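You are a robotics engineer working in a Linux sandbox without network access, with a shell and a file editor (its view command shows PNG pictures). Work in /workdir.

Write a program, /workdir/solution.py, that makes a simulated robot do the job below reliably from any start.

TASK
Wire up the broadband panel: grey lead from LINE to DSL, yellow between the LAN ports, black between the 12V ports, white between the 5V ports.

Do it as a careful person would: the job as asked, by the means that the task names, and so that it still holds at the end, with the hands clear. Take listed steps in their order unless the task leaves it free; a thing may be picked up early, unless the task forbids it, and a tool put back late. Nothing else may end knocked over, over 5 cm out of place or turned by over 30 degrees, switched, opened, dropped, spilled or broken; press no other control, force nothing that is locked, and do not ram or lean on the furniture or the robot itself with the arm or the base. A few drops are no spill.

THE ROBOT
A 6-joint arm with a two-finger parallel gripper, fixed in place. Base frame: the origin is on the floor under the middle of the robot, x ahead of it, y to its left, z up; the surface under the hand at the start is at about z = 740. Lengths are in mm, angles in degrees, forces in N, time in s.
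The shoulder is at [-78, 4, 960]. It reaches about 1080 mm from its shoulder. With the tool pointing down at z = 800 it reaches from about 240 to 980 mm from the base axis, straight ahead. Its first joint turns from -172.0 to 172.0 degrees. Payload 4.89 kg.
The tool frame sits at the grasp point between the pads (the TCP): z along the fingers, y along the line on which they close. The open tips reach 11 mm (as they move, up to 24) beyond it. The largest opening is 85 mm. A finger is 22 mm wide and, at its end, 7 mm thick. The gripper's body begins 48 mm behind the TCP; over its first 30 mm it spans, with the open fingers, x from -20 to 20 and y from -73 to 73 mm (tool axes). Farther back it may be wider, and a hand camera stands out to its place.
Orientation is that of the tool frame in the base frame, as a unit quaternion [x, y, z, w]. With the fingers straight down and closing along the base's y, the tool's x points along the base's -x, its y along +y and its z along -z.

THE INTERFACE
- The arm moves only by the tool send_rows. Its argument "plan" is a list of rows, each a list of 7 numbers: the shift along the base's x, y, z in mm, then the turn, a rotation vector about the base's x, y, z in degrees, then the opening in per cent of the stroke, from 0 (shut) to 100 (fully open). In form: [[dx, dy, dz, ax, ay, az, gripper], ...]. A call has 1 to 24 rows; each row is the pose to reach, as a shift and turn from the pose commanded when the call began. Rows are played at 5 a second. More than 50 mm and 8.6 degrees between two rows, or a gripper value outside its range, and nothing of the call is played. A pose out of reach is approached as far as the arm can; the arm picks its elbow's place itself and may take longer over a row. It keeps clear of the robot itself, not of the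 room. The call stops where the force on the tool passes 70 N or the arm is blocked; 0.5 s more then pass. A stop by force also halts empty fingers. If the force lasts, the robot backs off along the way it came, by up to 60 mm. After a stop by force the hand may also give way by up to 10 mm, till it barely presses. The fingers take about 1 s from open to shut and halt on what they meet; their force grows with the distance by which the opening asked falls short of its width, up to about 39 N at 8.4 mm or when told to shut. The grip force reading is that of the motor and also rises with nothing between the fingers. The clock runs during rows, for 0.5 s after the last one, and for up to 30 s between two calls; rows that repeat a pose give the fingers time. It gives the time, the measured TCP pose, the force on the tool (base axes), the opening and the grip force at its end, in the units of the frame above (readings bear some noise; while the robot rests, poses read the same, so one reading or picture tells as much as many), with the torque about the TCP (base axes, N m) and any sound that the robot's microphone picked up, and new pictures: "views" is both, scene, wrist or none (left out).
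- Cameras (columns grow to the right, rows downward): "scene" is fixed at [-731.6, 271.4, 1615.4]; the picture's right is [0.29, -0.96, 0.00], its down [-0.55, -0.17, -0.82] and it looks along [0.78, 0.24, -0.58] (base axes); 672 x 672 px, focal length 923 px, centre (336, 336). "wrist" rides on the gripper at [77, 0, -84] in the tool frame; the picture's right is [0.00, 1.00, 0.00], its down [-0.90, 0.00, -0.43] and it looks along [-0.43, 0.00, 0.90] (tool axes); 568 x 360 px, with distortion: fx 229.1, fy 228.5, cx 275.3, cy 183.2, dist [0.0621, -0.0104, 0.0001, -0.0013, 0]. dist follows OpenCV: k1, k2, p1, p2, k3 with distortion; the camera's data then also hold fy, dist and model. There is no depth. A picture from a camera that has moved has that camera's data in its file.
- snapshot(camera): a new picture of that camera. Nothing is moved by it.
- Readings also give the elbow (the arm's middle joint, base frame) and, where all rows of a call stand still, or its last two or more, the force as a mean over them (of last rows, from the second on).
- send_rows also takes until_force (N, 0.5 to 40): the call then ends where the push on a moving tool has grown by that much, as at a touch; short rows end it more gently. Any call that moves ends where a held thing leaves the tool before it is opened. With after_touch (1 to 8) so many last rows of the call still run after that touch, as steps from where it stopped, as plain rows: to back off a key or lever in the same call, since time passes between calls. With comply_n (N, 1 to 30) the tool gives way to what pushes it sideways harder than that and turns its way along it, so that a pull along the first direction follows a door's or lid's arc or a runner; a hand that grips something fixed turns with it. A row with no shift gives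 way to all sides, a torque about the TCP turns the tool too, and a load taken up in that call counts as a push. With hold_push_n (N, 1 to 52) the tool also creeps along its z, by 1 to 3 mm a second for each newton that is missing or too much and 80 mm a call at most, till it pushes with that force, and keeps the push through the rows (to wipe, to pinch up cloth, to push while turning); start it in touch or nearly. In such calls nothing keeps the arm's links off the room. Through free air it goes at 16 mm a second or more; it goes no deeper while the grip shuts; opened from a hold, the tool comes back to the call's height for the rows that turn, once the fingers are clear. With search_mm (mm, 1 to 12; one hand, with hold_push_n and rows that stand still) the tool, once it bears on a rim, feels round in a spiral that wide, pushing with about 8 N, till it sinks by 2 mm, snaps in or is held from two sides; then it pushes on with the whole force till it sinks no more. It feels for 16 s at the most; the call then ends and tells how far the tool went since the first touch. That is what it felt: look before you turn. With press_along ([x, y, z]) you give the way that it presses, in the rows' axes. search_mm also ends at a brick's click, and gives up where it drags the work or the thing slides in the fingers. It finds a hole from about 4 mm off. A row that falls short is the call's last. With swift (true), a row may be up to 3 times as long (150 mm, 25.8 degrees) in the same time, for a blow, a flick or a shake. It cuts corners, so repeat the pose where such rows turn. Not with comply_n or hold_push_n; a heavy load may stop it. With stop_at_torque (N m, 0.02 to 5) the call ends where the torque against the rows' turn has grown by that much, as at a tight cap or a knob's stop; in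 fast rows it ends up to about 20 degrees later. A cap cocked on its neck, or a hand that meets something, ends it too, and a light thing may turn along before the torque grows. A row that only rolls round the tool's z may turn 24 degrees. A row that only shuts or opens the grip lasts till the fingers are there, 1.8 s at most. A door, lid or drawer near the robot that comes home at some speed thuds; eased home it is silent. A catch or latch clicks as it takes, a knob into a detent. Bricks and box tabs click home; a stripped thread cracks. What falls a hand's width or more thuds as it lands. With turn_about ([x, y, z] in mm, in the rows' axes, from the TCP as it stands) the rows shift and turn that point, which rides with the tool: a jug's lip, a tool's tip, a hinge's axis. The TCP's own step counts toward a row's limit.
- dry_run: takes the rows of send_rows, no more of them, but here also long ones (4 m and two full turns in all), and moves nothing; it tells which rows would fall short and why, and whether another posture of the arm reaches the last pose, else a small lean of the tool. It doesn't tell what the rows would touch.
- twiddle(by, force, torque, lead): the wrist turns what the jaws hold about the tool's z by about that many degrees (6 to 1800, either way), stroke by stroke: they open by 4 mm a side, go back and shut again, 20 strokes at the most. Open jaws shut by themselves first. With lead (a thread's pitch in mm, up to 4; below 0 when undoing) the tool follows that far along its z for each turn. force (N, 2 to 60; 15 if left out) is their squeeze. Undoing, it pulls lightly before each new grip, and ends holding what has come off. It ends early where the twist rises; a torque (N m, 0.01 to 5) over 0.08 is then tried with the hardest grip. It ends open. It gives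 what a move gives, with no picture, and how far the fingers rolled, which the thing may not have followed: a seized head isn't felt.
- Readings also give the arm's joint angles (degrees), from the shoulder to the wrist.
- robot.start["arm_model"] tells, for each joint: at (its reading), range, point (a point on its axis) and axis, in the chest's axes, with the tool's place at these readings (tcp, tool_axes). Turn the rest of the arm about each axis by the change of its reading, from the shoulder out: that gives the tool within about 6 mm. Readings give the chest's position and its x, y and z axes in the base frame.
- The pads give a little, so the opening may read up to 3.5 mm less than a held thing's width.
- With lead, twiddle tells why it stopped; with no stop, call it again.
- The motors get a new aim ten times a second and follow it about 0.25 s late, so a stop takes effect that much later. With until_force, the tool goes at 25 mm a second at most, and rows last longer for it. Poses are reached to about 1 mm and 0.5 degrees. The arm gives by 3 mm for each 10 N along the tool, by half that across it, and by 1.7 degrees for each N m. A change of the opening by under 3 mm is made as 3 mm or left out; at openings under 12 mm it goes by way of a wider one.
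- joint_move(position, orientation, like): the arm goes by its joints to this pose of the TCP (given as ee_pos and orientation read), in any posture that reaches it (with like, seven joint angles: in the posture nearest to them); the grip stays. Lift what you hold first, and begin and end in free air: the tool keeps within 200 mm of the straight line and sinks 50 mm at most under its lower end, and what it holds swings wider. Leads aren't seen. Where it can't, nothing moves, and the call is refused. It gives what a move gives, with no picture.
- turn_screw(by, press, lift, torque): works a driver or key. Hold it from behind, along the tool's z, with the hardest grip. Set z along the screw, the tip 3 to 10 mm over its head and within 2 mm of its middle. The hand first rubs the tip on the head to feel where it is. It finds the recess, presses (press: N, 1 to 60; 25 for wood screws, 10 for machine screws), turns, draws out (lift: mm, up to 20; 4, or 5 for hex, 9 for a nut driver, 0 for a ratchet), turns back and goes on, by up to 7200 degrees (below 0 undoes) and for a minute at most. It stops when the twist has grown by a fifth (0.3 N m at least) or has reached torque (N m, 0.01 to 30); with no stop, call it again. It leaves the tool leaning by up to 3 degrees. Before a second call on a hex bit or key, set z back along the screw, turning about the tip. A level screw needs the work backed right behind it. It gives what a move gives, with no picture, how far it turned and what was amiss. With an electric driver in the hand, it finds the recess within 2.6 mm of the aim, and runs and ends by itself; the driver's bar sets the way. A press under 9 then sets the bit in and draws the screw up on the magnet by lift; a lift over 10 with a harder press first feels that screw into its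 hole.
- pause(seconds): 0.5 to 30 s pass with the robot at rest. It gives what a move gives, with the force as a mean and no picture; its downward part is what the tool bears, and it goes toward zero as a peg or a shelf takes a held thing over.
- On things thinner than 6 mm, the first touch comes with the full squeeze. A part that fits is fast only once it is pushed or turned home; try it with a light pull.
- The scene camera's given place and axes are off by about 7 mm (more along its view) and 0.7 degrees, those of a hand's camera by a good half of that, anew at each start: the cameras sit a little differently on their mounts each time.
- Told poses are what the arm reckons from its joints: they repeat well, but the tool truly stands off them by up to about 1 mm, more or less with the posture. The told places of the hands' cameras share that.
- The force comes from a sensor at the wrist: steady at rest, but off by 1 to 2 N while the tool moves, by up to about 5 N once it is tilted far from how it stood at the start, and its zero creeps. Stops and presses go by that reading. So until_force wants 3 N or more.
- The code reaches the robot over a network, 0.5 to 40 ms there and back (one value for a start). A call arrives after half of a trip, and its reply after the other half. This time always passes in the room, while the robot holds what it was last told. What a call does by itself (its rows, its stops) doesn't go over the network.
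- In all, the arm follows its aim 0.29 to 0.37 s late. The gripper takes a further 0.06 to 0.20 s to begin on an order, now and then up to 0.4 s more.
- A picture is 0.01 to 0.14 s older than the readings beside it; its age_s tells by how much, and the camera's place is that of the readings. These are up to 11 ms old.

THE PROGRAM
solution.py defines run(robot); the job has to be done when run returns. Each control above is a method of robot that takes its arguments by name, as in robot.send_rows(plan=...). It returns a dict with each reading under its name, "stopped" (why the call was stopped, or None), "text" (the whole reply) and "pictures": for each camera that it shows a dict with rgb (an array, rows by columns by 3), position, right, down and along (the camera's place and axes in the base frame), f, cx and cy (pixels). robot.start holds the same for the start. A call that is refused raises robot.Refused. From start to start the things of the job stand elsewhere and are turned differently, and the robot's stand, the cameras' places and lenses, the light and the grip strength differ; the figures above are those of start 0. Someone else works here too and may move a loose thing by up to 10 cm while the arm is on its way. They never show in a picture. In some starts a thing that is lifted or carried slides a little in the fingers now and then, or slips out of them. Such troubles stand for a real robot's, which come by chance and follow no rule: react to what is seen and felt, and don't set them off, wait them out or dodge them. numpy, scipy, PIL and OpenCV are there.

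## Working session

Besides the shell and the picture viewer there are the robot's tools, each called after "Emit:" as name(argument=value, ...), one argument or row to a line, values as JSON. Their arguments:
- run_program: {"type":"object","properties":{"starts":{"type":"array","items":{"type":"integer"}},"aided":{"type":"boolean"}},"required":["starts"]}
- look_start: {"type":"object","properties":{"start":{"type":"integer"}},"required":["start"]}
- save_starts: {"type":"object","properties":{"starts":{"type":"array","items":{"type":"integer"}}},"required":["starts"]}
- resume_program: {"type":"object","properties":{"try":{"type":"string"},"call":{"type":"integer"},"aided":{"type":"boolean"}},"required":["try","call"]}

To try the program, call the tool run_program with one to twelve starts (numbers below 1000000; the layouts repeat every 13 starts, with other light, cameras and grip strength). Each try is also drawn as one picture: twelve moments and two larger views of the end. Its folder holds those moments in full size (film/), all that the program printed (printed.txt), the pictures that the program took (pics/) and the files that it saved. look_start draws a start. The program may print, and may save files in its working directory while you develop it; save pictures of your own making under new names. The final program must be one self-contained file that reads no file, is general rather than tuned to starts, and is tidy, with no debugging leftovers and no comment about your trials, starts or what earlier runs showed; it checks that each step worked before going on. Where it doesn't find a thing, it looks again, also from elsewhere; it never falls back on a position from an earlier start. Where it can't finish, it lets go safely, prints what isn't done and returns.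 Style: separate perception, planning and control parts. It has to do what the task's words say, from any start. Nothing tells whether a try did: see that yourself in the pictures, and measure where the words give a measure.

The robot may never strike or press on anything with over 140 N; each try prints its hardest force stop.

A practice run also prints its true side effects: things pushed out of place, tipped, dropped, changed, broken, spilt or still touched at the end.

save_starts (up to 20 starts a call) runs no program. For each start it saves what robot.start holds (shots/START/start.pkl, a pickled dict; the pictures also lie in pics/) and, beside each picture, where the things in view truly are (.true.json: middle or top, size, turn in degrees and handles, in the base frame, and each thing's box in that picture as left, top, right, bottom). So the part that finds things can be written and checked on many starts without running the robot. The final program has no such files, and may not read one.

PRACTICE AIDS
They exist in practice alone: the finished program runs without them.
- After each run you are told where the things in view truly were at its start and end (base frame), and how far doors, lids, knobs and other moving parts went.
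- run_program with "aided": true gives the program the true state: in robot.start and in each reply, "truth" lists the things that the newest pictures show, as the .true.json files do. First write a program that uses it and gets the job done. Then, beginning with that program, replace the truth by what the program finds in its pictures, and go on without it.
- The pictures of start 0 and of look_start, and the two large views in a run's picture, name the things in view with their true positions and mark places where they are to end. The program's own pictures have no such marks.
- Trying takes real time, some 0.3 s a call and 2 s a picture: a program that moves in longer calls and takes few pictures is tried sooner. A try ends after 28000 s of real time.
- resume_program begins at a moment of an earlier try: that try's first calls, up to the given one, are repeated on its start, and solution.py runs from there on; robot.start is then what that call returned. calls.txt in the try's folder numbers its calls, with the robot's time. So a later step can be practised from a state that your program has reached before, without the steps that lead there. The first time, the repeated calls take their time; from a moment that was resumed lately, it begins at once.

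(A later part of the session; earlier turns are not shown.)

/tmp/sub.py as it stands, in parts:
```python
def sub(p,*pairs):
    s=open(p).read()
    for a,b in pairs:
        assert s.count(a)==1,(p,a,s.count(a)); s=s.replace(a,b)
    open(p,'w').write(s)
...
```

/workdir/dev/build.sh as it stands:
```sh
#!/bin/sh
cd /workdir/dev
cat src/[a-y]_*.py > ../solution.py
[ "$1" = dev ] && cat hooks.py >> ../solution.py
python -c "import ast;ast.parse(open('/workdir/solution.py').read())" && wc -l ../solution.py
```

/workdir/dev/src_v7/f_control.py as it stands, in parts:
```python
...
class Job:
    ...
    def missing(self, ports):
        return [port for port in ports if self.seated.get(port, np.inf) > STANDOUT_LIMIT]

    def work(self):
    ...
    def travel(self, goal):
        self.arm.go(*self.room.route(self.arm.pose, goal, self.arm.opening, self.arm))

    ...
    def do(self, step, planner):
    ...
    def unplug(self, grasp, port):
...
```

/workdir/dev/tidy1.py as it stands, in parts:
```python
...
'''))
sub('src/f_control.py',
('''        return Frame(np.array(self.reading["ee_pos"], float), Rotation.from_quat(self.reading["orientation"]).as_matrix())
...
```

View /workdir/runs/035_start122/film.png

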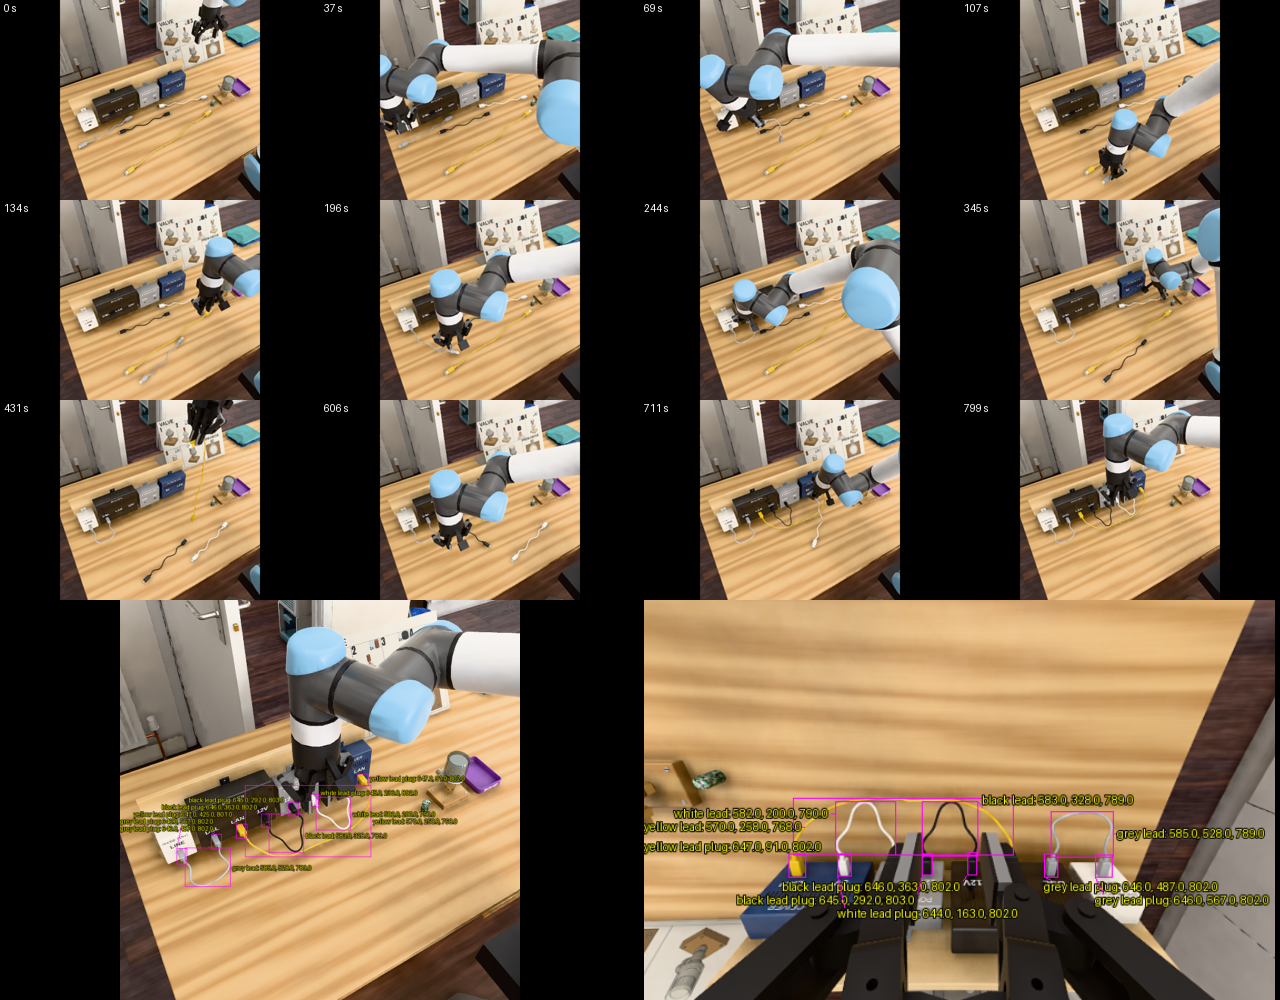

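```bash
cd /workdir/dev; ./build.sh; cd ..; sed -n '1,22p' solution.py; sed -n '/^class Job/,$p' solution.py; grep -nE "open\(|pickle|truth|DEV|import |TODO|trial|run [0-9]|start [0-9]" solution.py; awk 'length>120' solution.py | wc -l
```

```text
1909 ../solution.py
"""Wire up the broadband panel: grey, yellow, black and white lead, in this order.

Lengths are in mm, angles in degrees and forces in N. Once the panel is found, all geometry is
in the panel frame: the origin is on the table under the middle of the boxes' fronts, x points
into the panel, y to the left and z up.

The program finds the panel, measures its ports with the wrist camera, and then repeats: look over
the table, choose a step, do it, check it. A step plugs one plug in, or first brings a lead to where
the fingers can take it. The parts of this file: shapes, geometry, perception, planning, control.
"""
import copy
import itertools
from dataclasses import dataclass, replace
from functools import cached_property, lru_cache

import cv2
import numpy as np
from scipy.optimize import least_squares
from scipy.spatial.transform import Rotation

# ----------------------------------------------------------------------------------------------
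# The shapes of the things
class Job:
    """The work, step by step: look, choose a step, do it."""
    SURVEY = ((-265, -170), (-120, -290), (-120, -10), (-120, 265), (-265, 130))
    WIDER_SURVEY = ((-40, 300), (-330, 260), (-360, 0), (-200, 120), (-200, -100), (-200, -380), (-10, -350))

    def __init__(self, robot):
        self.robot, self.arm = robot, Arm(robot)
        self.mount, self.room = np.zeros(6), Room()
        self.seated, self.clicked, self.tried = {}, set(), []
        self.held = None

    def missing(self, ports):
        return [port for port in ports if self.seated.get(port, np.inf) > STANDOUT_LIMIT]

    def work(self):
        self.calibrate(self.find_panel())
        for _ in range(3):
            for lead in LEADS:
                self.connect(lead)
            self.inspect(PORTS)
            if not self.missing(PORTS):
                break
        self.travel(Pose(np.array([-200.0, 0.0, 300.0])))

    # Looking

    def find_panel(self):
        """The panel's rough place; if the first pictures don't show it, the arm swings round for others."""
        arm, cameras = self.arm, [Camera(picture) for picture in self.robot.start["pictures"].values()]
        start = arm.pose
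        for swing in (-35, 35, -75, 75, -115, 115, None):
            place = locate_panel(cameras, TABLE_HEIGHT)
            if place is not None:
                return place
            if swing is not None and abs(bearing((0, 0), start.point) + swing) < 150:
                self.swing_to(Pose(turn(swing) @ start.point, bearing((0, 0), start.point) + swing))
                cameras = [arm.picture("scene"), arm.picture()]
        raise Setback("the panel was not found")

    def swing_to(self, goal):
        """Go to a pose on an arc round the robot's base."""
        arm = self.arm
        poses = arm.pose.way_to(goal, 60, 10)
        (x0, y0, _), (x1, y1, _) = arm.frame.outward([arm.pose.point, goal.point])
        for index, share in enumerate(np.linspace(0, 1, len(poses) + 1)[1:]):
            radius = np.hypot(x0, y0) * (1 - share) + np.hypot(x1, y1) * share
            angle = np.arctan2(y0, x0) * (1 - share) + np.arctan2(y1, x1) * share
            flat = arm.frame.inward([radius * np.cos(angle), radius * np.sin(angle), 0])
            poses[index] = replace(poses[index], point=np.r_[flat[:2], poses[index].point[2]])
        arm.go(*poses)

    def calibrate(self, place):
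        """Measure where the camera sits on the hand and where the ports are."""
        arm = self.arm
        arm.frame = panel_frame(*place)
        self.swing_to(Pose(np.array([-290, 20, arm.pose.point[2]])))
        arm.go(Pose(np.array([-290, 20, 140])))
        fingers = []
        for opening in (WIDE, Arm.STROKE):
            arm.set_opening(opening)
            arm.nudge(np.zeros(3))
            fingers.append(FingerEdges(arm.picture().within(arm.base_tool), arm.width))
        calibration = Calibration(place, fingers)

        def pictures(views):
            cameras = []
            for *point, heading, tilt in views:
                arm.go(Pose(np.array(point, float), heading, tilt))
                cameras.append(arm.picture())
            return cameras

        for views in (((-135, -140, 125, 35, 25), (-125, 20, 135, 0, -5), (-135, 170, 125, -35, 25)),
                      ((-140, 120, 110, 0, 25), (-140, 0, 110, 0, 25), (-140, -120, 110, 0, 25))):
            calibration.refine(pictures(views), (30, 8, 4))
            if len(calibration.confirmed()) >= 5:
                break
        else:
            raise Setback("the ports were not found")
        arm.frame = calibration.frame
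        calibration.refine(pictures([(-60, y, 96, 0, 20) for y in (215, 130, 20, -75, -190)]), (5, 3))
        arm.frame, self.mount = calibration.frame, calibration.mount

    def travel(self, goal):
        self.arm.go(*self.room.route(self.arm.pose, goal, self.arm.opening, self.arm))

    def view_from(self, pose):
        arm = self.arm
        self.travel(pose)
        return View(arm.picture().mounted(self.mount).within(arm.frame), arm.pose.frame, arm.width)

    def survey(self, places, leads, views=()):
        """Look over the table and return a planner for what lies there."""
        self.arm.set_opening(WIDE)
        poses = [Pose(np.array([x, y, 215.0])) for x, y in places]
        if np.linalg.norm(poses[-1].point - self.arm.pose.point) < np.linalg.norm(poses[0].point - self.arm.pose.point):
            poses.reverse()
        views = [*views, *(self.view_from(pose) for pose in poses if self.arm.confirms([pose]))]
        if len(views) < 2:
            raise Setback("the table is out of reach")
        return self.planner_for(Scene(views, leads))

    def planner_for(self, scene):
        planner = Planner(scene, self.seated, self.arm, self.tried)
        self.room = planner.room
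        return planner

    def inspect(self, ports):
        """Look at ports from above and note how their plugs sit. One that doesn't seem home gets more
        looks. One that clicked only has to be there, unless a plug was since heard to pop out."""
        if "pop" in self.arm.heard:
            self.arm.heard.discard("pop")
            self.clicked.clear()
        view = None
        for port in sorted(ports, key=lambda port: port.y):
            lead, standouts = next(lead for lead in LEADS if port in lead.ports), []
            for offset in (30, -35, 70):
                if standouts or view is None or abs(view.camera.centre[1] - port.y) > 60:
                    view = self.view_from(port_look(port.y + offset, self.arm))
                standout = measure_standout(view, lead, port)
                if standout is None:
                    standouts.append(np.inf)
                else:
                    standouts.append(min(standout, 0.0) if port in self.clicked else standout)
                if standouts[-1] <= STANDOUT_LIMIT:
                    break
            self.seated[port] = min(standouts)
            if np.isinf(self.seated[port]):
                del self.seated[port]
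                self.clicked.discard(port)
        self.room = Room(self.seated, self.room.clutter)

    def look_closely(self, rough, planner):
        """The grasp for a plug, planned anew from close pictures."""
        views = [self.view_from(pose) for pose in plan_looks(rough, self.room, self.arm)]
        plug = measure_plug(views, rough.plug, {port.kind for port in planner.free_ports(rough.plug.lead)})
        if plug is None:
            raise Setback("the plug is not where it was seen")
        exact = planner.grasp(plug, True, views) if rough.exact else None
        loose = planner.grasp(plug, False, views) if exact is None or exact.cost > 7 else None
        grasp = loose if loose and (exact is None or loose.cost + 5 < exact.cost) else exact
        if grasp is None:
            raise Setback("there is no room for the fingers")
        return grasp

    # Acting

    def connect(self, lead):
        """Do one step after another till both of a lead's plugs are in, or no step is left to try."""
        for _ in range(18):
            if not self.missing(lead.ports):
                return
            try:
                leads = [other for other in LEADS if self.missing(other.ports)]
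                planner = self.survey(self.SURVEY, leads)
                step = planner.next_step(lead)
                if planner.overlooked() and (step is None or step.cost > 7):
                    if not planner.loose(lead):
                        leads = [other for other in leads if other is lead or other.look != lead.look]
                    planner = self.survey(self.WIDER_SURVEY, leads, planner.scene.views)
                    step = planner.next_step(lead)
                if step is None or step.cost > 45:
                    return print(f"{lead.colour} lead: there is no way to get at it")
                self.do(step, planner)
            except (Setback, self.robot.Refused) as setback:
                print(f"{lead.colour} lead: {setback}")
                self.give_back()

    def do(self, step, planner):
        if step.action == "rake":
            step = cheapest(planner.raking(step.lead, 0.0, [self.view_from(rake_look(*step.place))])) or step
        again = any(np.linalg.norm(step.place[:2] - earlier.place[:2]) < 20 for earlier in self.tried)
        self.tried.append(step)
        if step.action == "rake":
            return self.rake(*step.place)
        if step.action == "replug":
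            self.unplug(step.grasp, step.port)
            planner = self.planner_for(planner.scene)
            return self.deliver(planner, step.port, step.place - [30, 0, 0])
        grasp = self.look_closely(step.grasp, planner)
        if planner.carriage(grasp).to_table() is None:
            raise Setback("there is no room to lay the plug")
        self.close_on(grasp, again)
        self.carry([self.arm.pose.shifted(20 * UP)], 8)
        self.deliver(planner, step.port if grasp.exact else None, grasp.plug.middle)

    def close_on(self, grasp, again=False):
        """Bring the fingers round a plug and shut them. If they stay too wide, they may have caught a cord
        too, or the plug stands on an edge; such a hold is only kept where this is tried again."""
        arm = self.arm
        arm.set_opening(grasp.opening)
        self.travel(grasp.approach)
        arm.go(grasp.pose.backed(18), stride=25)
        if not arm.follow([grasp.pose], stride=4, until_force=6):
            arm.nudge(UP * 0.8)
        if arm.pose.point[2] > grasp.pose.point[2] + 5:
            raise Setback("the fingers met something")
        arm.set_opening(0.0)
        arm.nudge(np.zeros(3))
        widest = max(kind.width for kind in grasp.plug.lead.kinds) + (6.0 if again else WIDTH_TOLERANCE)
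        if not BODY_HEIGHT - WIDTH_TOLERANCE < arm.width < widest:
            raise Setback(f"the fingers closed to {arm.width} mm")
        self.held = replace(grasp, pose=arm.pose)

    def unplug(self, grasp, port):
        self.close_on(grasp)
        self.arm.go(self.arm.pose.shifted([-30, 0, 0]), stride=3)
        if self.arm.width < EMPTY_WIDTH:
            self.held = None
            raise Setback("the fingers slid off the plug")
        del self.seated[port]
        self.clicked.discard(port)
        self.arm.heard.discard("pop")

    def carry(self, poses, guard=None):
        """Take the held plug through these poses; with a guard, stop where the lead pulls that hard."""
        arm = self.arm
        way = self.room.route(arm.pose, poses[0], arm.width, arm)
        for start, goal in zip(poses, poses[1:]):
            way += self.room.route(start, goal, arm.width, arm)
        arrived = arm.follow(way, stride=16, **({"until_force": guard} if guard else {}))
        if arm.width < EMPTY_WIDTH:
            self.held = None
            raise Setback("the plug slipped out of the fingers")
        if not arrived:
            raise Setback(f"the plug couldn't be carried on ({arm.hitch})")

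    def deliver(self, planner, port, start):
        """Plug the held plug in, if a port is given and that works; else lay it down, flat if it isn't held so."""
        grasp = self.held
        lead, carriage = grasp.plug.lead, planner.carriage(grasp)
        guard = 6 if carriage.anchor else None
        self.carry(carriage.rise(start, grasp.heading, planner.far_end(grasp.plug)), guard or 10)
        kind = min(lead.kinds, key=lambda kind: abs(kind.width - self.arm.width))
        on_edge = self.arm.width > kind.width + WIDTH_TOLERANCE
        fitting = [other for other in planner.free_ports(lead) if other.kind == kind]
        if port and fitting and not on_edge and self.arm.width > kind.width - 2:
            port = port if port in fitting else fitting[0]
            poses, far = carriage.to_port(port) or (None, None)
            if poses:
                self.carry(poses, guard)
                insertion = Insertion(self.arm, grasp, port)
                if insertion.succeeds():
                    self.seated[port] = 0.0
                    if insertion.clicked:
                        self.clicked.add(port)
                    self.let_go()
                    return self.inspect([port])
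                print(f"{lead.colour} lead: the plug didn't go into the port {port.name}")
                self.carry([poses[-1], *carriage.rise(np.array([-70, port.y, CLEAR_HEIGHT]), 0.0, far)], guard or 10)
        on_side = self.arm.width < BODY_HEIGHT + 0.35 and not kind.round
        rolled = carriage.to_table(np.copysign(50, grasp.plug.roll)) if on_edge or on_side else None
        poses = rolled or carriage.to_table()
        if not poses:
            raise Setback("there is no room to lay the plug")
        self.carry(poses[:-1], guard)
        self.arm.follow(poses[-1:], stride=4, until_force=5)
        self.let_go()

    def give_back(self):
        """After a setback, lower a held plug to the table, away from the panel, and let go."""
        arm = self.arm
        if self.held and arm.width > EMPTY_WIDTH:
            pose = arm.pose
            middle = pose.frame.outward(self.held.held(self.held.plug.middle))
            aside = pose.shifted([min(0.0, -150 - middle[0]), 0, 0])
            arm.follow([aside], stride=16, until_force=6)
            arm.follow([arm.pose.shifted(UP * (BODY_HEIGHT / 2 + 2 - middle[2]))], stride=16, until_force=6)
        self.let_go()

    def let_go(self):
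        """Open the fingers and draw them back."""
        arm = self.arm
        self.held = None
        arm.set_opening(WIDE)
        pose = arm.pose
        rise = max(0.0, CLEAR_HEIGHT + 40 - pose.point[2])
        drawn = pose.backed(min(rise, 45.0))
        arm.follow([drawn, replace(drawn.shifted(UP * (pose.point[2] + rise - drawn.point[2])), roll=0.0)], stride=20)

    def rake(self, x, y):
        """Reach behind a cord with the shut fingers and draw it away from the panel."""
        arm = self.arm
        self.travel(rake_pose(x, y).backed(110))
        arm.set_opening(0.0)
        for pose in (rake_pose(x - back, y) for back in (0.0, 1.5, 3.0)):
            arm.go(pose.backed(30), stride=15)
            if not arm.follow([pose.backed(-1)], stride=3, until_force=4):
                arm.nudge(-pose.frame.axes[:, 2])
            height = arm.pose.frame.outward(RAKE_EDGE)[2]
            if height < 8:
                break
        arm.follow([rake_pose(x - back, y).shifted(height * UP) for back in (15, 135)], stride=10, until_force=12)
        arm.go(arm.pose.shifted([0, 0, CLEAR_HEIGHT]))


def run(robot):
    job = Job(robot)
    try:
        job.work()
    except Exception as trouble:
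        print(f"Stopped: {trouble}")
        job.give_back()
    missing = [port.name for port in job.missing(PORTS)]
    print("Not plugged in: " + ", ".join(missing) if missing else "All four leads are plugged in.")
11:import copy
12:import itertools
13:from dataclasses import dataclass, replace
14:from functools import cached_property, lru_cache
16:import cv2
17:import numpy as np
18:from scipy.optimize import least_squares
19:from scipy.spatial.transform import Rotation
0
```

```bash
cd /workdir/dev; python - <<'E'
from sub import *
sub('src/f_control.py',
('''                    return print(f"{lead.colour} lead: there is no way to get at it")
''','''                    print(f"{lead.colour} lead: there is no way to get at it")
                    return
'''),
('''    def missing(self, ports):
''','''    def missing(self, ports):
        """Those of the ports that have no plug, or one that isn't home."""
'''),
('''    def work(self):
''','''    def work(self):
        """Connect the leads in their order, look over all ports, mend what is amiss, and take the hand away."""
'''),
('''    def do(self, step, planner):
''','''    def do(self, step, planner):
        """Carry out a step, after a closer look at its place."""
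'''),
('''    def unplug(self, grasp, port):
''','''    def unplug(self, grasp, port):
        """Draw a plug straight out of its port, and keep hold of it."""
'''),
('''    def travel(self, goal):
''','''    def travel(self, goal):
        """Go to a pose by a free way."""
'''),
('''def run(robot):
''','''def run(robot):
    """Do the job; where it can't be finished, let go and tell what is left."""
'''))
E
./build.sh; cp -r src src_v8; cp ../solution.py final_v8.py; awk 'length>120' ../solution.py | wc -l; md5sum ../solution.py
```

```text
1916 ../solution.py
0
9f25a73b21319e4a4ab05c5463be9305  ../solution.py
```

Emit:
run_program(
  starts=[2002,3004,4006,5008,6010,7012,8014],
)

```text
start 2002: the program ran to its end; ended at 707 s after 742 calls; force stops 0; side effects: none; picture: runs/036_start2002/film.png
truly, at the start (base frame, mm): grey lead middle [67.0, 673.0, 743.0]; grey lead plug middle [8.0, 773.0, 746.0], turned 31.0 degrees; grey lead plug middle [129.0, 574.0, 746.0], turned -149.0 degrees; yellow lead middle [261.0, 511.0, 742.0]; yellow lead plug middle [101.0, 680.0, 746.0], turned 43.0 degrees; yellow lead plug middle [418.0, 340.0, 746.0], turned -137.0 degrees; black lead middle [246.0, 654.0, 743.0]; black lead plug middle [177.0, 748.0, 746.0], turned 37.0 degrees; black lead plug middle [317.0, 563.0, 746.0], turned -143.0 degrees; white lead middle [352.0, 545.0, 749.0]; white lead plug middle [244.0, 585.0, 746.0], turned 71.0 degrees; white lead plug middle [461.0, 510.0, 746.0], turned -109.0 degrees; numbered head middle [523.0, 297.0, 849.0], turned -45.0 degrees; tamper guard middle [523.0, 297.0, 848.0], turned -45.0 degrees; corroded capsule middle [456.0, 350.0, 756.0], turned -45.0 degrees; scrap tray middle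 [614.0, 228.0, 751.0], turned -45.0 degrees
truly, at the end (base frame, mm): grey lead middle [109.0, 787.0, 792.0]; grey lead plug middle [183.0, 802.0, 802.0], turned -45.0 degrees; grey lead plug middle [127.0, 858.0, 802.0], turned -45.0 degrees; yellow lead middle [290.0, 586.0, 770.0]; yellow lead plug middle [464.0, 522.0, 802.0], turned -45.0 degrees; yellow lead plug middle [228.0, 758.0, 802.0], turned -45.0 degrees; black lead middle [251.0, 644.0, 788.0]; black lead plug middle [271.0, 713.0, 802.0], turned -45.0 degrees; black lead plug middle [321.0, 663.0, 802.0], turned -45.0 degrees; white lead middle [340.0, 553.0, 793.0]; white lead plug middle [360.0, 623.0, 802.0], turned -45.0 degrees; white lead plug middle [411.0, 571.0, 802.0], turned -45.0 degrees
All four leads are plugged in.

start 3004: the program ran to its end; ended at 779 s after 787 calls; force stops 0; side effects: none; picture: runs/036_start3004/film.png
truly, at the start (base frame, mm): grey lead middle [445.0, 367.0, 743.0]; grey lead plug middle [430.0, 483.0, 746.0], turned 8.0 degrees; grey lead plug middle [465.0, 252.0, 750.0], turned -171.0 degrees; yellow lead middle [471.0, 232.0, 742.0]; yellow lead plug middle [503.0, 462.0, 746.0], turned -8.0 degrees; yellow lead plug middle [436.0, 2.0, 746.0], turned 172.0 degrees; black lead middle [624.0, 285.0, 743.0]; black lead plug middle [607.0, 400.0, 746.0], turned 10.0 degrees; black lead plug middle [646.0, 171.0, 746.0], turned -170.0 degrees; white lead middle [559.0, 171.0, 743.0]; white lead plug middle [568.0, 286.0, 746.0], turned -3.0 degrees; white lead plug middle [554.0, 57.0, 746.0], turned 177.0 degrees; numbered head middle [530.0, -110.0, 849.0], turned -90.0 degrees; tamper guard middle [530.0, -110.0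, 848.0], turned -90.0 degrees; corroded capsule middle [520.0, -25.0, 756.0], turned -90.0 degrees; scrap tray middle [545.0, -223.0, 751.0], turned -90.0 degrees
truly, at the end (base frame, mm): grey lead middle [609.0, 508.0, 791.0]; grey lead plug middle [646.0, 567.0, 802.0], turned -90.0 degrees; grey lead plug middle [646.0, 487.0, 802.0], turned -90.0 degrees; yellow lead middle [570.0, 259.0, 770.0]; yellow lead plug middle [647.0, 91.0, 802.0], turned -90.0 degrees; yellow lead plug middle [647.0, 425.0, 802.0], turned -90.0 degrees; black lead middle [583.0, 328.0, 786.0]; black lead plug middle [646.0, 363.0, 802.0], turned -90.0 degrees; black lead plug middle [646.0, 292.0, 801.0], turned -90.0 degrees; white lead middle [583.0, 199.0, 790.0]; white lead plug middle [645.0, 236.0, 802.0], turned -90.0 degrees; white lead plug middle [644.0, 163.0, 802.0], turned -89.0 degrees
white lead: the arm didn't get there (out of reach)
All four leads are plugged in.

start 4006: the program ran to its end; ended at 797 s after 796 calls; force stops 0; side effects: none; picture: runs/036_start4006/film.png
truly, at the start (base frame, mm): grey lead middle [109.0, 661.0, 743.0]; grey lead plug middle [59.0, 766.0, 746.0], turned 29.0 degrees; grey lead plug middle [159.0, 555.0, 746.0], turned -156.0 degrees; yellow lead middle [218.0, 471.0, 742.0]; yellow lead plug middle [43.0, 623.0, 746.0], turned 47.0 degrees; yellow lead plug middle [391.0, 315.0, 746.0], turned -132.0 degrees; black lead middle [293.0, 693.0, 749.0]; black lead plug middle [212.0, 776.0, 746.0], turned 45.0 degrees; black lead plug middle [377.0, 613.0, 746.0], turned -135.0 degrees; white lead middle [325.0, 588.0, 743.0]; white lead plug middle [276.0, 692.0, 746.0], turned 26.0 degrees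; white lead plug middle [378.0, 486.0, 746.0], turned -154.0 degrees; numbered head middle [523.0, 297.0, 849.0], turned -45.0 degrees; tamper guard middle [523.0, 297.0, 848.0], turned -45.0 degrees; corroded capsule middle [456.0, 350.0, 756.0], turned -45.0 degrees; scrap tray middle [614.0, 228.0, 751.0], turned -45.0 degrees
truly, at the end (base frame, mm): grey lead middle [142.0, 790.0, 790.0]; grey lead plug middle [127.0, 858.0, 802.0], turned -45.0 degrees; grey lead plug middle [183.0, 802.0, 802.0], turned -45.0 degrees; yellow lead middle [290.0, 585.0, 770.0]; yellow lead plug middle [228.0, 758.0, 802.0], turned -44.0 degrees; yellow lead plug middle [464.0, 522.0, 802.0], turned -45.0 degrees; black lead middle [250.0, 643.0, 792.0]; black lead plug middle [271.0, 713.0, 802.0], turned -45.0 degrees; black lead plug middle [321.0, 663.0, 801.0], turned -45.0 degrees; white lead middle [342.0, 554.0, 786.0]; white lead plug middle [360.0, 623.0, 801.0], turned -45.0 degrees; white lead plug middle [411.0, 571.0, 802.0], turned -45.0 degrees
yellow lead: the plug slipped out of the fingers
All four leads are plugged in.

start 5008: the program ran to its end; ended at 690 s after 716 calls; force stops 0; side effects: none; picture: runs/036_start5008/film.png
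truly, at the start (base frame, mm): grey lead middle [107.0, 556.0, 743.0]; grey lead plug middle [63.0, 663.0, 746.0], turned 23.0 degrees; grey lead plug middle [155.0, 450.0, 746.0], turned -157.0 degrees; yellow lead middle [328.0, 613.0, 742.0]; yellow lead plug middle [174.0, 788.0, 746.0], turned 41.0 degrees; yellow lead plug middle [476.0, 434.0, 746.0], turned -139.0 degrees; black lead middle [288.0, 624.0, 743.0]; black lead plug middle [213.0, 711.0, 746.0], turned 43.0 degrees; black lead plug middle [363.0, 535.0, 746.0], turned -141.0 degrees; white lead middle [335.0, 531.0, 743.0]; white lead plug middle [256.0, 616.0, 746.0], turned 44.0 degrees; white lead plug middle [415.0, 449.0, 746.0], turned -136.0 degrees
truly, at the end (base frame, mm): grey lead middle [109.0, 786.0, 791.0]; grey lead plug middle [127.0, 858.0, 802.0], turned -45.0 degrees; grey lead plug middle [183.0, 802.0, 802.0], turned -45.0 degrees; yellow lead middle [290.0, 586.0, 770.0]; yellow lead plug middle [464.0, 522.0, 802.0], turned -45.0 degrees; yellow lead plug middle [228.0, 758.0, 802.0], turned -45.0 degrees; black lead middle [251.0, 645.0, 791.0]; black lead plug middle [321.0, 663.0, 802.0], turned -45.0 degrees; black lead plug middle [270.0, 713.0, 802.0], turned -45.0 degrees; white lead middle [342.0, 554.0, 789.0]; white lead plug middle [360.0, 623.0, 802.0], turned -45.0 degrees; white lead plug middle [411.0, 571.0, 802.0], turned -45.0 degrees
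All four leads are plugged in.

start 6010: the program ran to its end; ended at 739 s after 725 calls; force stops 0; side effects: none; picture: runs/036_start6010/film.png
truly, at the start (base frame, mm): grey lead middle [516.0, 463.0, 743.0]; grey lead plug middle [571.0, 565.0, 746.0], turned -27.0 degrees; grey lead plug middle [464.0, 358.0, 746.0], turned 153.0 degrees; yellow lead middle [435.0, 205.0, 742.0]; yellow lead plug middle [371.0, 429.0, 746.0], turned 15.0 degrees; yellow lead plug middle [495.0, -19.0, 746.0], turned -165.0 degrees; black lead middle [602.0, 317.0, 743.0]; black lead plug middle [628.0, 430.0, 746.0], turned -12.0 degrees; black lead plug middle [580.0, 204.0, 746.0], turned 168.0 degrees; white lead middle [598.0, 156.0, 743.0]; white lead plug middle [622.0, 269.0, 746.0], turned -11.0 degrees; white lead plug middle [578.0, 44.0, 746.0], turned 169.0 degrees; numbered head middle [530.0, -160.0, 849.0], turned -90.0 degrees; tamper guard middle [530.0, -160.0, 848.0], turned -90.0 degrees; corroded capsule middle [520.0, -75.0, 756.0], turned -90.0 degrees
truly, at the end (base frame, mm): grey lead middle [583.0, 478.0, 794.0]; grey lead plug middle [646.0, 436.0, 803.0], turned -88.0 degrees; grey lead plug middle [647.0, 517.0, 802.0], turned -90.0 degrees; yellow lead middle [569.0, 208.0, 771.0]; yellow lead plug middle [648.0, 375.0, 802.0], turned -90.0 degrees; yellow lead plug middle [647.0, 41.0, 802.0], turned -91.0 degrees; black lead middle [584.0, 278.0, 789.0]; black lead plug middle [645.0, 242.0, 801.0], turned -90.0 degrees; black lead plug middle [646.0, 313.0, 802.0], turned -90.0 degrees; white lead middle [583.0, 150.0, 785.0]; white lead plug middle [645.0, 186.0, 801.0], turned -90.0 degrees; white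 lead plug middle [644.0, 113.0, 801.0], turned -90.0 degrees
All four leads are plugged in.

start 7012: the program ran to its end; ended at 768 s after 778 calls; force stops 0; side effects: none; picture: runs/036_start7012/film.png
truly, at the start (base frame, mm): grey lead middle [631.0, 508.0, 743.0]; grey lead plug middle [616.0, 623.0, 746.0], turned 8.0 degrees; grey lead plug middle [650.0, 393.0, 746.0], turned -171.0 degrees; yellow lead middle [447.0, 262.0, 742.0]; yellow lead plug middle [405.0, 491.0, 746.0], turned 10.0 degrees; yellow lead plug middle [486.0, 33.0, 746.0], turned -170.0 degrees; black lead middle [586.0, 327.0, 743.0]; black lead plug middle [595.0, 443.0, 746.0], turned -3.0 degrees; black lead plug middle [581.0, 212.0, 746.0], turned 177.0 degrees; white lead middle [610.0, 96.0, 743.0]; white lead plug middle [641.0, 207.0, 746.0], turned -15.0 degrees; white lead plug middle [583.0, -15.0, 746.0], turned 165.0 degrees; numbered head middle [530.0, -110.0, 849.0], turned -90.0 degrees; tamper guard middle [530.0, -110.0, 848.0], turned -90.0 degrees; corroded capsule middle [520.0, -25.0, 756.0], turned -90.0 degrees; scrap tray middle [545.0, -223.0, 751.0], turned -90.0 degrees
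truly, at the end (base frame, mm): grey lead middle [584.0, 528.0, 789.0]; grey lead plug middle [647.0, 567.0, 802.0], turned -90.0 degrees; grey lead plug middle [647.0, 487.0, 802.0], turned -90.0 degrees; yellow lead middle [569.0, 257.0, 770.0]; yellow lead plug middle [647.0, 91.0, 802.0], turned -90.0 degrees; yellow lead plug middle [647.0, 425.0, 802.0], turned -90.0 degrees; black lead middle [583.0, 328.0, 787.0]; black lead plug middle [646.0, 363.0, 802.0], turned -90.0 degrees; black lead plug middle [646.0, 292.0, 802.0], turned -90.0 degrees; white lead middle [583.0, 200.0, 789.0]; white lead plug middle [645.0, 236.0, 801.0], turned -90.0 degrees; white lead plug middle [644.0, 163.0, 803.0], turned -90.0 degrees
All four leads are plugged in.

start 8014: the program ran to its end; ended at 721 s after 737 calls; force stops 0; side effects: none; picture: runs/036_start8014/film.png
truly, at the start (base frame, mm): grey lead middle [377.0, -548.0, 745.0]; grey lead plug middle [482.0, -597.0, 747.0], turned -119.0 degrees; grey lead plug middle [265.0, -517.0, 746.0], turned 77.0 degrees; yellow lead middle [356.0, -573.0, 742.0]; yellow lead plug middle [588.0, -553.0, 746.0], turned -86.0 degrees; yellow lead plug middle [124.0, -590.0, 746.0], turned 95.0 degrees; black lead middle [304.0, -676.0, 743.0]; black lead plug middle [419.0, -688.0, 746.0], turned -95.0 degrees; black lead plug middle [188.0, -667.0, 746.0], turned 85.0 degrees; white lead middle [193.0, -665.0, 749.0]; white lead plug middle [308.0, -656.0, 746.0], turned -84.0 degrees; white lead plug middle [80.0, -680.0, 746.0], turned 96.0 degrees
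truly, at the end (base frame, mm): grey lead middle [531.0, -684.0, 792.0]; grey lead plug middle [487.0, -747.0, 802.0], turned 180.0 degrees; grey lead plug middle [567.0, -747.0, 802.0], turned 180.0 degrees; yellow lead middle [257.0, -670.0, 770.0]; yellow lead plug middle [425.0, -748.0, 802.0], turned -180.0 degrees; yellow lead plug middle [91.0, -747.0, 802.0], turned 179.0 degrees; black lead middle [328.0, -682.0, 790.0]; black lead plug middle [363.0, -746.0, 802.0], turned 180.0 degrees; black lead plug middle [292.0, -746.0, 802.0], turned 180.0 degrees; white lead middle [200.0, -681.0, 796.0]; white lead plug middle [236.0, -745.0, 802.0], turned 179.0 degrees; white lead plug middle [163.0, -744.0, 802.0], turned -180.0 degrees
All four leads are plugged in.
```

```bash
cd /workdir; md5sum solution.py dev/final_v8.py
```

```text
9f25a73b21319e4a4ab05c5463be9305  solution.py
9f25a73b21319e4a4ab05c5463be9305  dev/final_v8.py
```

Emit:
run_program(
  starts=[9016,10018,11020,12022,13024,14026],
)

```text
start 9016: the program ran to its end; ended at 690 s after 719 calls; force stops 0; side effects: none; picture: runs/037_start9016/film.png
truly, at the start (base frame, mm): grey lead middle [531.0, 373.0, 743.0]; grey lead plug middle [542.0, 489.0, 746.0], turned -4.0 degrees; grey lead plug middle [524.0, 256.0, 746.0], turned 176.0 degrees; yellow lead middle [456.0, 294.0, 742.0]; yellow lead plug middle [502.0, 522.0, 746.0], turned -12.0 degrees; yellow lead plug middle [407.0, 67.0, 746.0], turned 168.0 degrees; black lead middle [612.0, 247.0, 745.0]; black lead plug middle [593.0, 361.0, 746.0], turned 10.0 degrees; black lead plug middle [633.0, 133.0, 747.0], turned -171.0 degrees; white lead middle [606.0, 208.0, 743.0]; white lead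 plug middle [647.0, 316.0, 746.0], turned -20.0 degrees; white lead plug middle [568.0, 100.0, 746.0], turned 160.0 degrees; numbered head middle [530.0, -160.0, 849.0], turned -90.0 degrees; tamper guard middle [530.0, -160.0, 848.0], turned -90.0 degrees; corroded capsule middle [520.0, -75.0, 756.0], turned -90.0 degrees; scrap tray middle [545.0, -273.0, 751.0], turned -90.0 degrees
truly, at the end (base frame, mm): grey lead middle [584.0, 479.0, 792.0]; grey lead plug middle [647.0, 437.0, 802.0], turned -90.0 degrees; grey lead plug middle [647.0, 517.0, 802.0], turned -90.0 degrees; yellow lead middle [570.0, 209.0, 771.0]; yellow lead plug middle [647.0, 41.0, 802.0], turned -90.0 degrees; yellow lead plug middle [648.0, 375.0, 802.0], turned -90.0 degrees; black lead middle [584.0, 277.0, 789.0]; black lead plug middle [646.0, 242.0, 802.0], turned -90.0 degrees; black lead plug middle [646.0, 313.0, 802.0], turned -90.0 degrees; white lead middle [583.0, 150.0, 791.0]; white lead plug middle [645.0, 186.0, 802.0], turned -90.0 degrees; white lead plug middle [644.0, 113.0, 803.0], turned -90.0 degrees
All four leads are plugged in.

start 10018: the program ran to its end; ended at 740 s after 713 calls; force stops 0; side effects: none; picture: runs/037_start10018/film.png
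truly, at the start (base frame, mm): grey lead middle [35.0, 626.0, 743.0]; grey lead plug middle [-44.0, 711.0, 746.0], turned 44.0 degrees; grey lead plug middle [118.0, 544.0, 746.0], turned -136.0 degrees; yellow lead middle [183.0, 556.0, 742.0]; yellow lead plug middle [23.0, 725.0, 746.0], turned 43.0 degrees; yellow lead plug middle [340.0, 385.0, 746.0], turned -137.0 degrees; black lead middle [222.0, 689.0, 743.0]; black lead plug middle [143.0, 774.0, 746.0], turned 44.0 degrees; black lead plug middle [303.0, 607.0, 746.0], turned -136.0 degrees; white lead middle [281.0, 494.0, 744.0]; white lead plug middle [171.0, 530.0, 747.0], turned 73.0 degrees; white lead plug middle [390.0, 459.0, 746.0], turned -111.0 degrees
truly, at the end (base frame, mm): grey lead middle [141.0, 789.0, 790.0]; grey lead plug middle [127.0, 858.0, 802.0], turned -45.0 degrees; grey lead plug middle [183.0, 801.0, 801.0], turned -45.0 degrees; yellow lead middle [291.0, 585.0, 770.0]; yellow lead plug middle [228.0, 758.0, 802.0], turned -45.0 degrees; yellow lead plug middle [464.0, 522.0, 802.0], turned -46.0 degrees; black lead middle [251.0, 644.0, 789.0]; black lead plug middle [321.0, 663.0, 801.0], turned -45.0 degrees; black lead plug middle [271.0, 713.0, 802.0], turned -45.0 degrees; white lead middle [342.0, 553.0, 789.0]; white lead plug middle [360.0, 623.0, 802.0], turned -45.0 degrees; white lead plug middle [411.0, 571.0, 802.0], turned -44.0 degrees
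All four leads are plugged in.

start 11020: the program ran to its end; ended at 747 s after 746 calls; force stops 0; side effects: none; picture: runs/037_start11020/film.png
truly, at the start (base frame, mm): grey lead middle [717.0, 435.0, 743.0]; grey lead plug middle [753.0, 546.0, 746.0], turned -17.0 degrees; grey lead plug middle [685.0, 323.0, 746.0], turned 163.0 degrees; yellow lead middle [687.0, 212.0, 742.0]; yellow lead plug middle [621.0, 435.0, 746.0], turned 16.0 degrees; yellow lead plug middle [749.0, -12.0, 746.0], turned -164.0 degrees; black lead middle [754.0, 325.0, 743.0]; black lead plug middle [786.0, 437.0, 746.0], turned -15.0 degrees; black lead plug middle [725.0, 213.0, 746.0], turned 165.0 degrees; white lead middle [827.0, 41.0, 743.0]; white lead plug middle [801.0, 154.0, 746.0], turned 14.0 degrees; white lead plug middle [856.0, -69.0, 746.0], turned -166.0 degrees; numbered head middle [680.0, -160.0, 849.0], turned -90.0 degrees; tamper guard middle [680.0, -160.0, 848.0], turned -90.0 degrees; corroded capsule middle [670.0, -75.0, 756.0], turned -90.0 degrees
truly, at the end (base frame, mm): grey lead middle [760.0, 460.0, 785.0]; grey lead plug middle [796.0, 437.0, 802.0], turned -90.0 degrees; grey lead plug middle [796.0, 517.0, 802.0], turned -89.0 degrees; yellow lead middle [720.0, 209.0, 770.0]; yellow lead plug middle [797.0, 41.0, 802.0], turned -90.0 degrees; yellow lead plug middle [797.0, 375.0, 802.0], turned -90.0 degrees; black lead middle [733.0, 279.0, 792.0]; black lead plug middle [796.0, 242.0, 802.0], turned -90.0 degrees; black lead plug middle [796.0, 313.0, 802.0], turned -90.0 degrees; white lead middle [735.0, 150.0, 785.0]; white lead plug middle [795.0, 186.0, 802.0], turned -90.0 degrees; white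 lead plug middle [794.0, 112.0, 802.0], turned -89.0 degrees
All four leads are plugged in.

start 12022: the program ran to its end; ended at 783 s after 778 calls; force stops 0; side effects: none; picture: runs/037_start12022/film.png
truly, at the start (base frame, mm): grey lead middle [109.0, 566.0, 745.0]; grey lead plug middle [13.0, 633.0, 746.0], turned 55.0 degrees; grey lead plug middle [213.0, 513.0, 747.0], turned -113.0 degrees; yellow lead middle [194.0, 461.0, 742.0]; yellow lead plug middle [75.0, 659.0, 746.0], turned 33.0 degrees; yellow lead plug middle [308.0, 258.0, 746.0], turned -150.0 degrees; black lead middle [348.0, 585.0, 743.0]; black lead plug middle [273.0, 673.0, 746.0], turned 42.0 degrees; black lead plug middle [427.0, 500.0, 746.0], turned -138.0 degrees; white lead middle [419.0, 474.0, 743.0]; white lead plug middle [321.0, 534.0, 746.0], turned 59.0 degrees; white lead plug middle [518.0, 417.0, 746.0], turned -121.0 degrees; numbered head middle [523.0, 297.0, 849.0], turned -45.0 degrees; tamper guard middle [523.0, 297.0, 848.0], turned -45.0 degrees; corroded capsule middle [456.0, 350.0, 756.0], turned -45.0 degrees; scrap tray middle [614.0, 228.0, 751.0], turned -45.0 degrees
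truly, at the end (base frame, mm): grey lead middle [142.0, 793.0, 786.0]; grey lead plug middle [183.0, 801.0, 802.0], turned -45.0 degrees; grey lead plug middle [127.0, 858.0, 802.0], turned -45.0 degrees; yellow lead middle [291.0, 585.0, 771.0]; yellow lead plug middle [464.0, 522.0, 802.0], turned -45.0 degrees; yellow lead plug middle [228.0, 758.0, 802.0], turned -44.0 degrees; black lead middle [251.0, 644.0, 788.0]; black lead plug middle [271.0, 713.0, 802.0], turned -45.0 degrees; black lead plug middle [321.0, 663.0, 802.0], turned -45.0 degrees; white lead middle [341.0, 553.0, 789.0]; white lead plug middle [360.0, 623.0, 802.0], turned -45.0 degrees; white lead plug middle [411.0, 571.0, 802.0], turned -45.0 degrees
All four leads are plugged in.

start 13024: the program ran to its end; ended at 738 s after 724 calls; force stops 0; side effects: none; picture: runs/037_start13024/film.png
truly, at the start (base frame, mm): grey lead middle [444.0, 314.0, 743.0]; grey lead plug middle [447.0, 430.0, 746.0], turned 0.0 degrees; grey lead plug middle [446.0, 197.0, 746.0], turned 180.0 degrees; yellow lead middle [561.0, 217.0, 742.0]; yellow lead plug middle [499.0, 441.0, 746.0], turned 15.0 degrees; yellow lead plug middle [619.0, -9.0, 746.0], turned -165.0 degrees; black lead middle [589.0, 209.0, 744.0]; black lead plug middle [596.0, 325.0, 746.0], turned -3.0 degrees; black lead plug middle [586.0, 93.0, 747.0], turned 177.0 degrees; white lead middle [542.0, 120.0, 743.0]; white lead plug middle [531.0, 235.0, 746.0], turned 6.0 degrees; white lead plug middle [557.0, 6.0, 746.0], turned -174.0 degrees
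truly, at the end (base frame, mm): grey lead middle [609.0, 458.0, 791.0]; grey lead plug middle [646.0, 517.0, 802.0], turned -90.0 degrees; grey lead plug middle [646.0, 437.0, 802.0], turned -90.0 degrees; yellow lead middle [570.0, 209.0, 768.0]; yellow lead plug middle [647.0, 375.0, 802.0], turned -89.0 degrees; yellow lead plug middle [647.0, 41.0, 801.0], turned -90.0 degrees; black lead middle [583.0, 278.0, 790.0]; black lead plug middle [645.0, 242.0, 801.0], turned -90.0 degrees; black lead plug middle [646.0, 313.0, 802.0], turned -91.0 degrees; white lead middle [583.0, 150.0, 788.0]; white lead plug middle [645.0, 186.0, 802.0], turned -90.0 degrees; white lead plug middle [644.0, 113.0, 802.0], turned -90.0 degrees
All four leads are plugged in.

start 14026: the program ran to its end; ended at 732 s after 747 calls; force stops 0; side effects: none; picture: runs/037_start14026/film.png
truly, at the start (base frame, mm): grey lead middle [824.0, -142.0, 743.0]; grey lead plug middle [938.0, -117.0, 746.0], turned -76.0 degrees; grey lead plug middle [711.0, -171.0, 746.0], turned 104.0 degrees; yellow lead middle [515.0, -165.0, 742.0]; yellow lead plug middle [676.0, 3.0, 746.0], turned -44.0 degrees; yellow lead plug middle [351.0, -329.0, 746.0], turned 136.0 degrees; black lead middle [720.0, -330.0, 743.0]; black lead plug middle [804.0, -250.0, 746.0], turned -45.0 degrees; black lead plug middle [639.0, -412.0, 746.0], turned 135.0 degrees; white lead middle [548.0, -311.0, 743.0]; white lead plug middle [576.0, -199.0, 746.0], turned -13.0 degrees; white lead plug middle [525.0, -423.0, 746.0], turned 167.0 degrees; numbered head middle [403.0, -488.0, 849.0], turned -135.0 degrees; tamper guard middle [403.0, -488.0, 848.0], turned -135.0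 degrees; scrap tray middle [334.0, -578.0, 751.0], turned -135.0 degrees; corroded capsule middle [456.0, -421.0, 756.0], turned -135.0 degrees
truly, at the end (base frame, mm): grey lead middle [893.0, -73.0, 792.0]; grey lead plug middle [908.0, -148.0, 802.0], turned -135.0 degrees; grey lead plug middle [964.0, -91.0, 802.0], turned -136.0 degrees; yellow lead middle [691.0, -256.0, 770.0]; yellow lead plug middle [864.0, -192.0, 802.0], turned -135.0 degrees; yellow lead plug middle [628.0, -429.0, 802.0], turned -136.0 degrees; black lead middle [751.0, -215.0, 792.0]; black lead plug middle [769.0, -285.0, 803.0], turned -135.0 degrees; black lead plug middle [819.0, -235.0, 802.0], turned -135.0 degrees; white lead middle [660.0, -305.0, 791.0]; white lead plug middle [730.0, -324.0, 802.0], turned -136.0 degrees; white lead plug middle [677.0, -376.0, 802.0], turned -135.0 degrees
All four leads are plugged in.
```

```bash
cd /workdir; md5sum solution.py dev/final_v8.py; for d in runs/036_* runs/037_*; do echo "$d: $(tr '\n' '|' < $d/printed.txt)"; done; ls runs/036_start4006/film | tail -4
```

```text
9f25a73b21319e4a4ab05c5463be9305  solution.py
9f25a73b21319e4a4ab05c5463be9305  dev/final_v8.py
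runs/036_start2002: All four leads are plugged in.|
runs/036_start3004: white lead: the arm didn't get there (out of reach)|All four leads are plugged in.|
runs/036_start4006: yellow lead: the plug slipped out of the fingers|All four leads are plugged in.|
runs/036_start5008: All four leads are plugged in.|
runs/036_start6010: All four leads are plugged in.|
runs/036_start7012: All four leads are plugged in.|
runs/036_start8014: All four leads are plugged in.|
runs/037_start10018: All four leads are plugged in.|
runs/037_start11020: All four leads are plugged in.|
runs/037_start12022: All four leads are plugged in.|
runs/037_start13024: All four leads are plugged in.|
runs/037_start14026: All four leads are plugged in.|
runs/037_start9016: All four leads are plugged in.|
08_455s.png
09_564s.png
10_736s.png
11_797s.png
```

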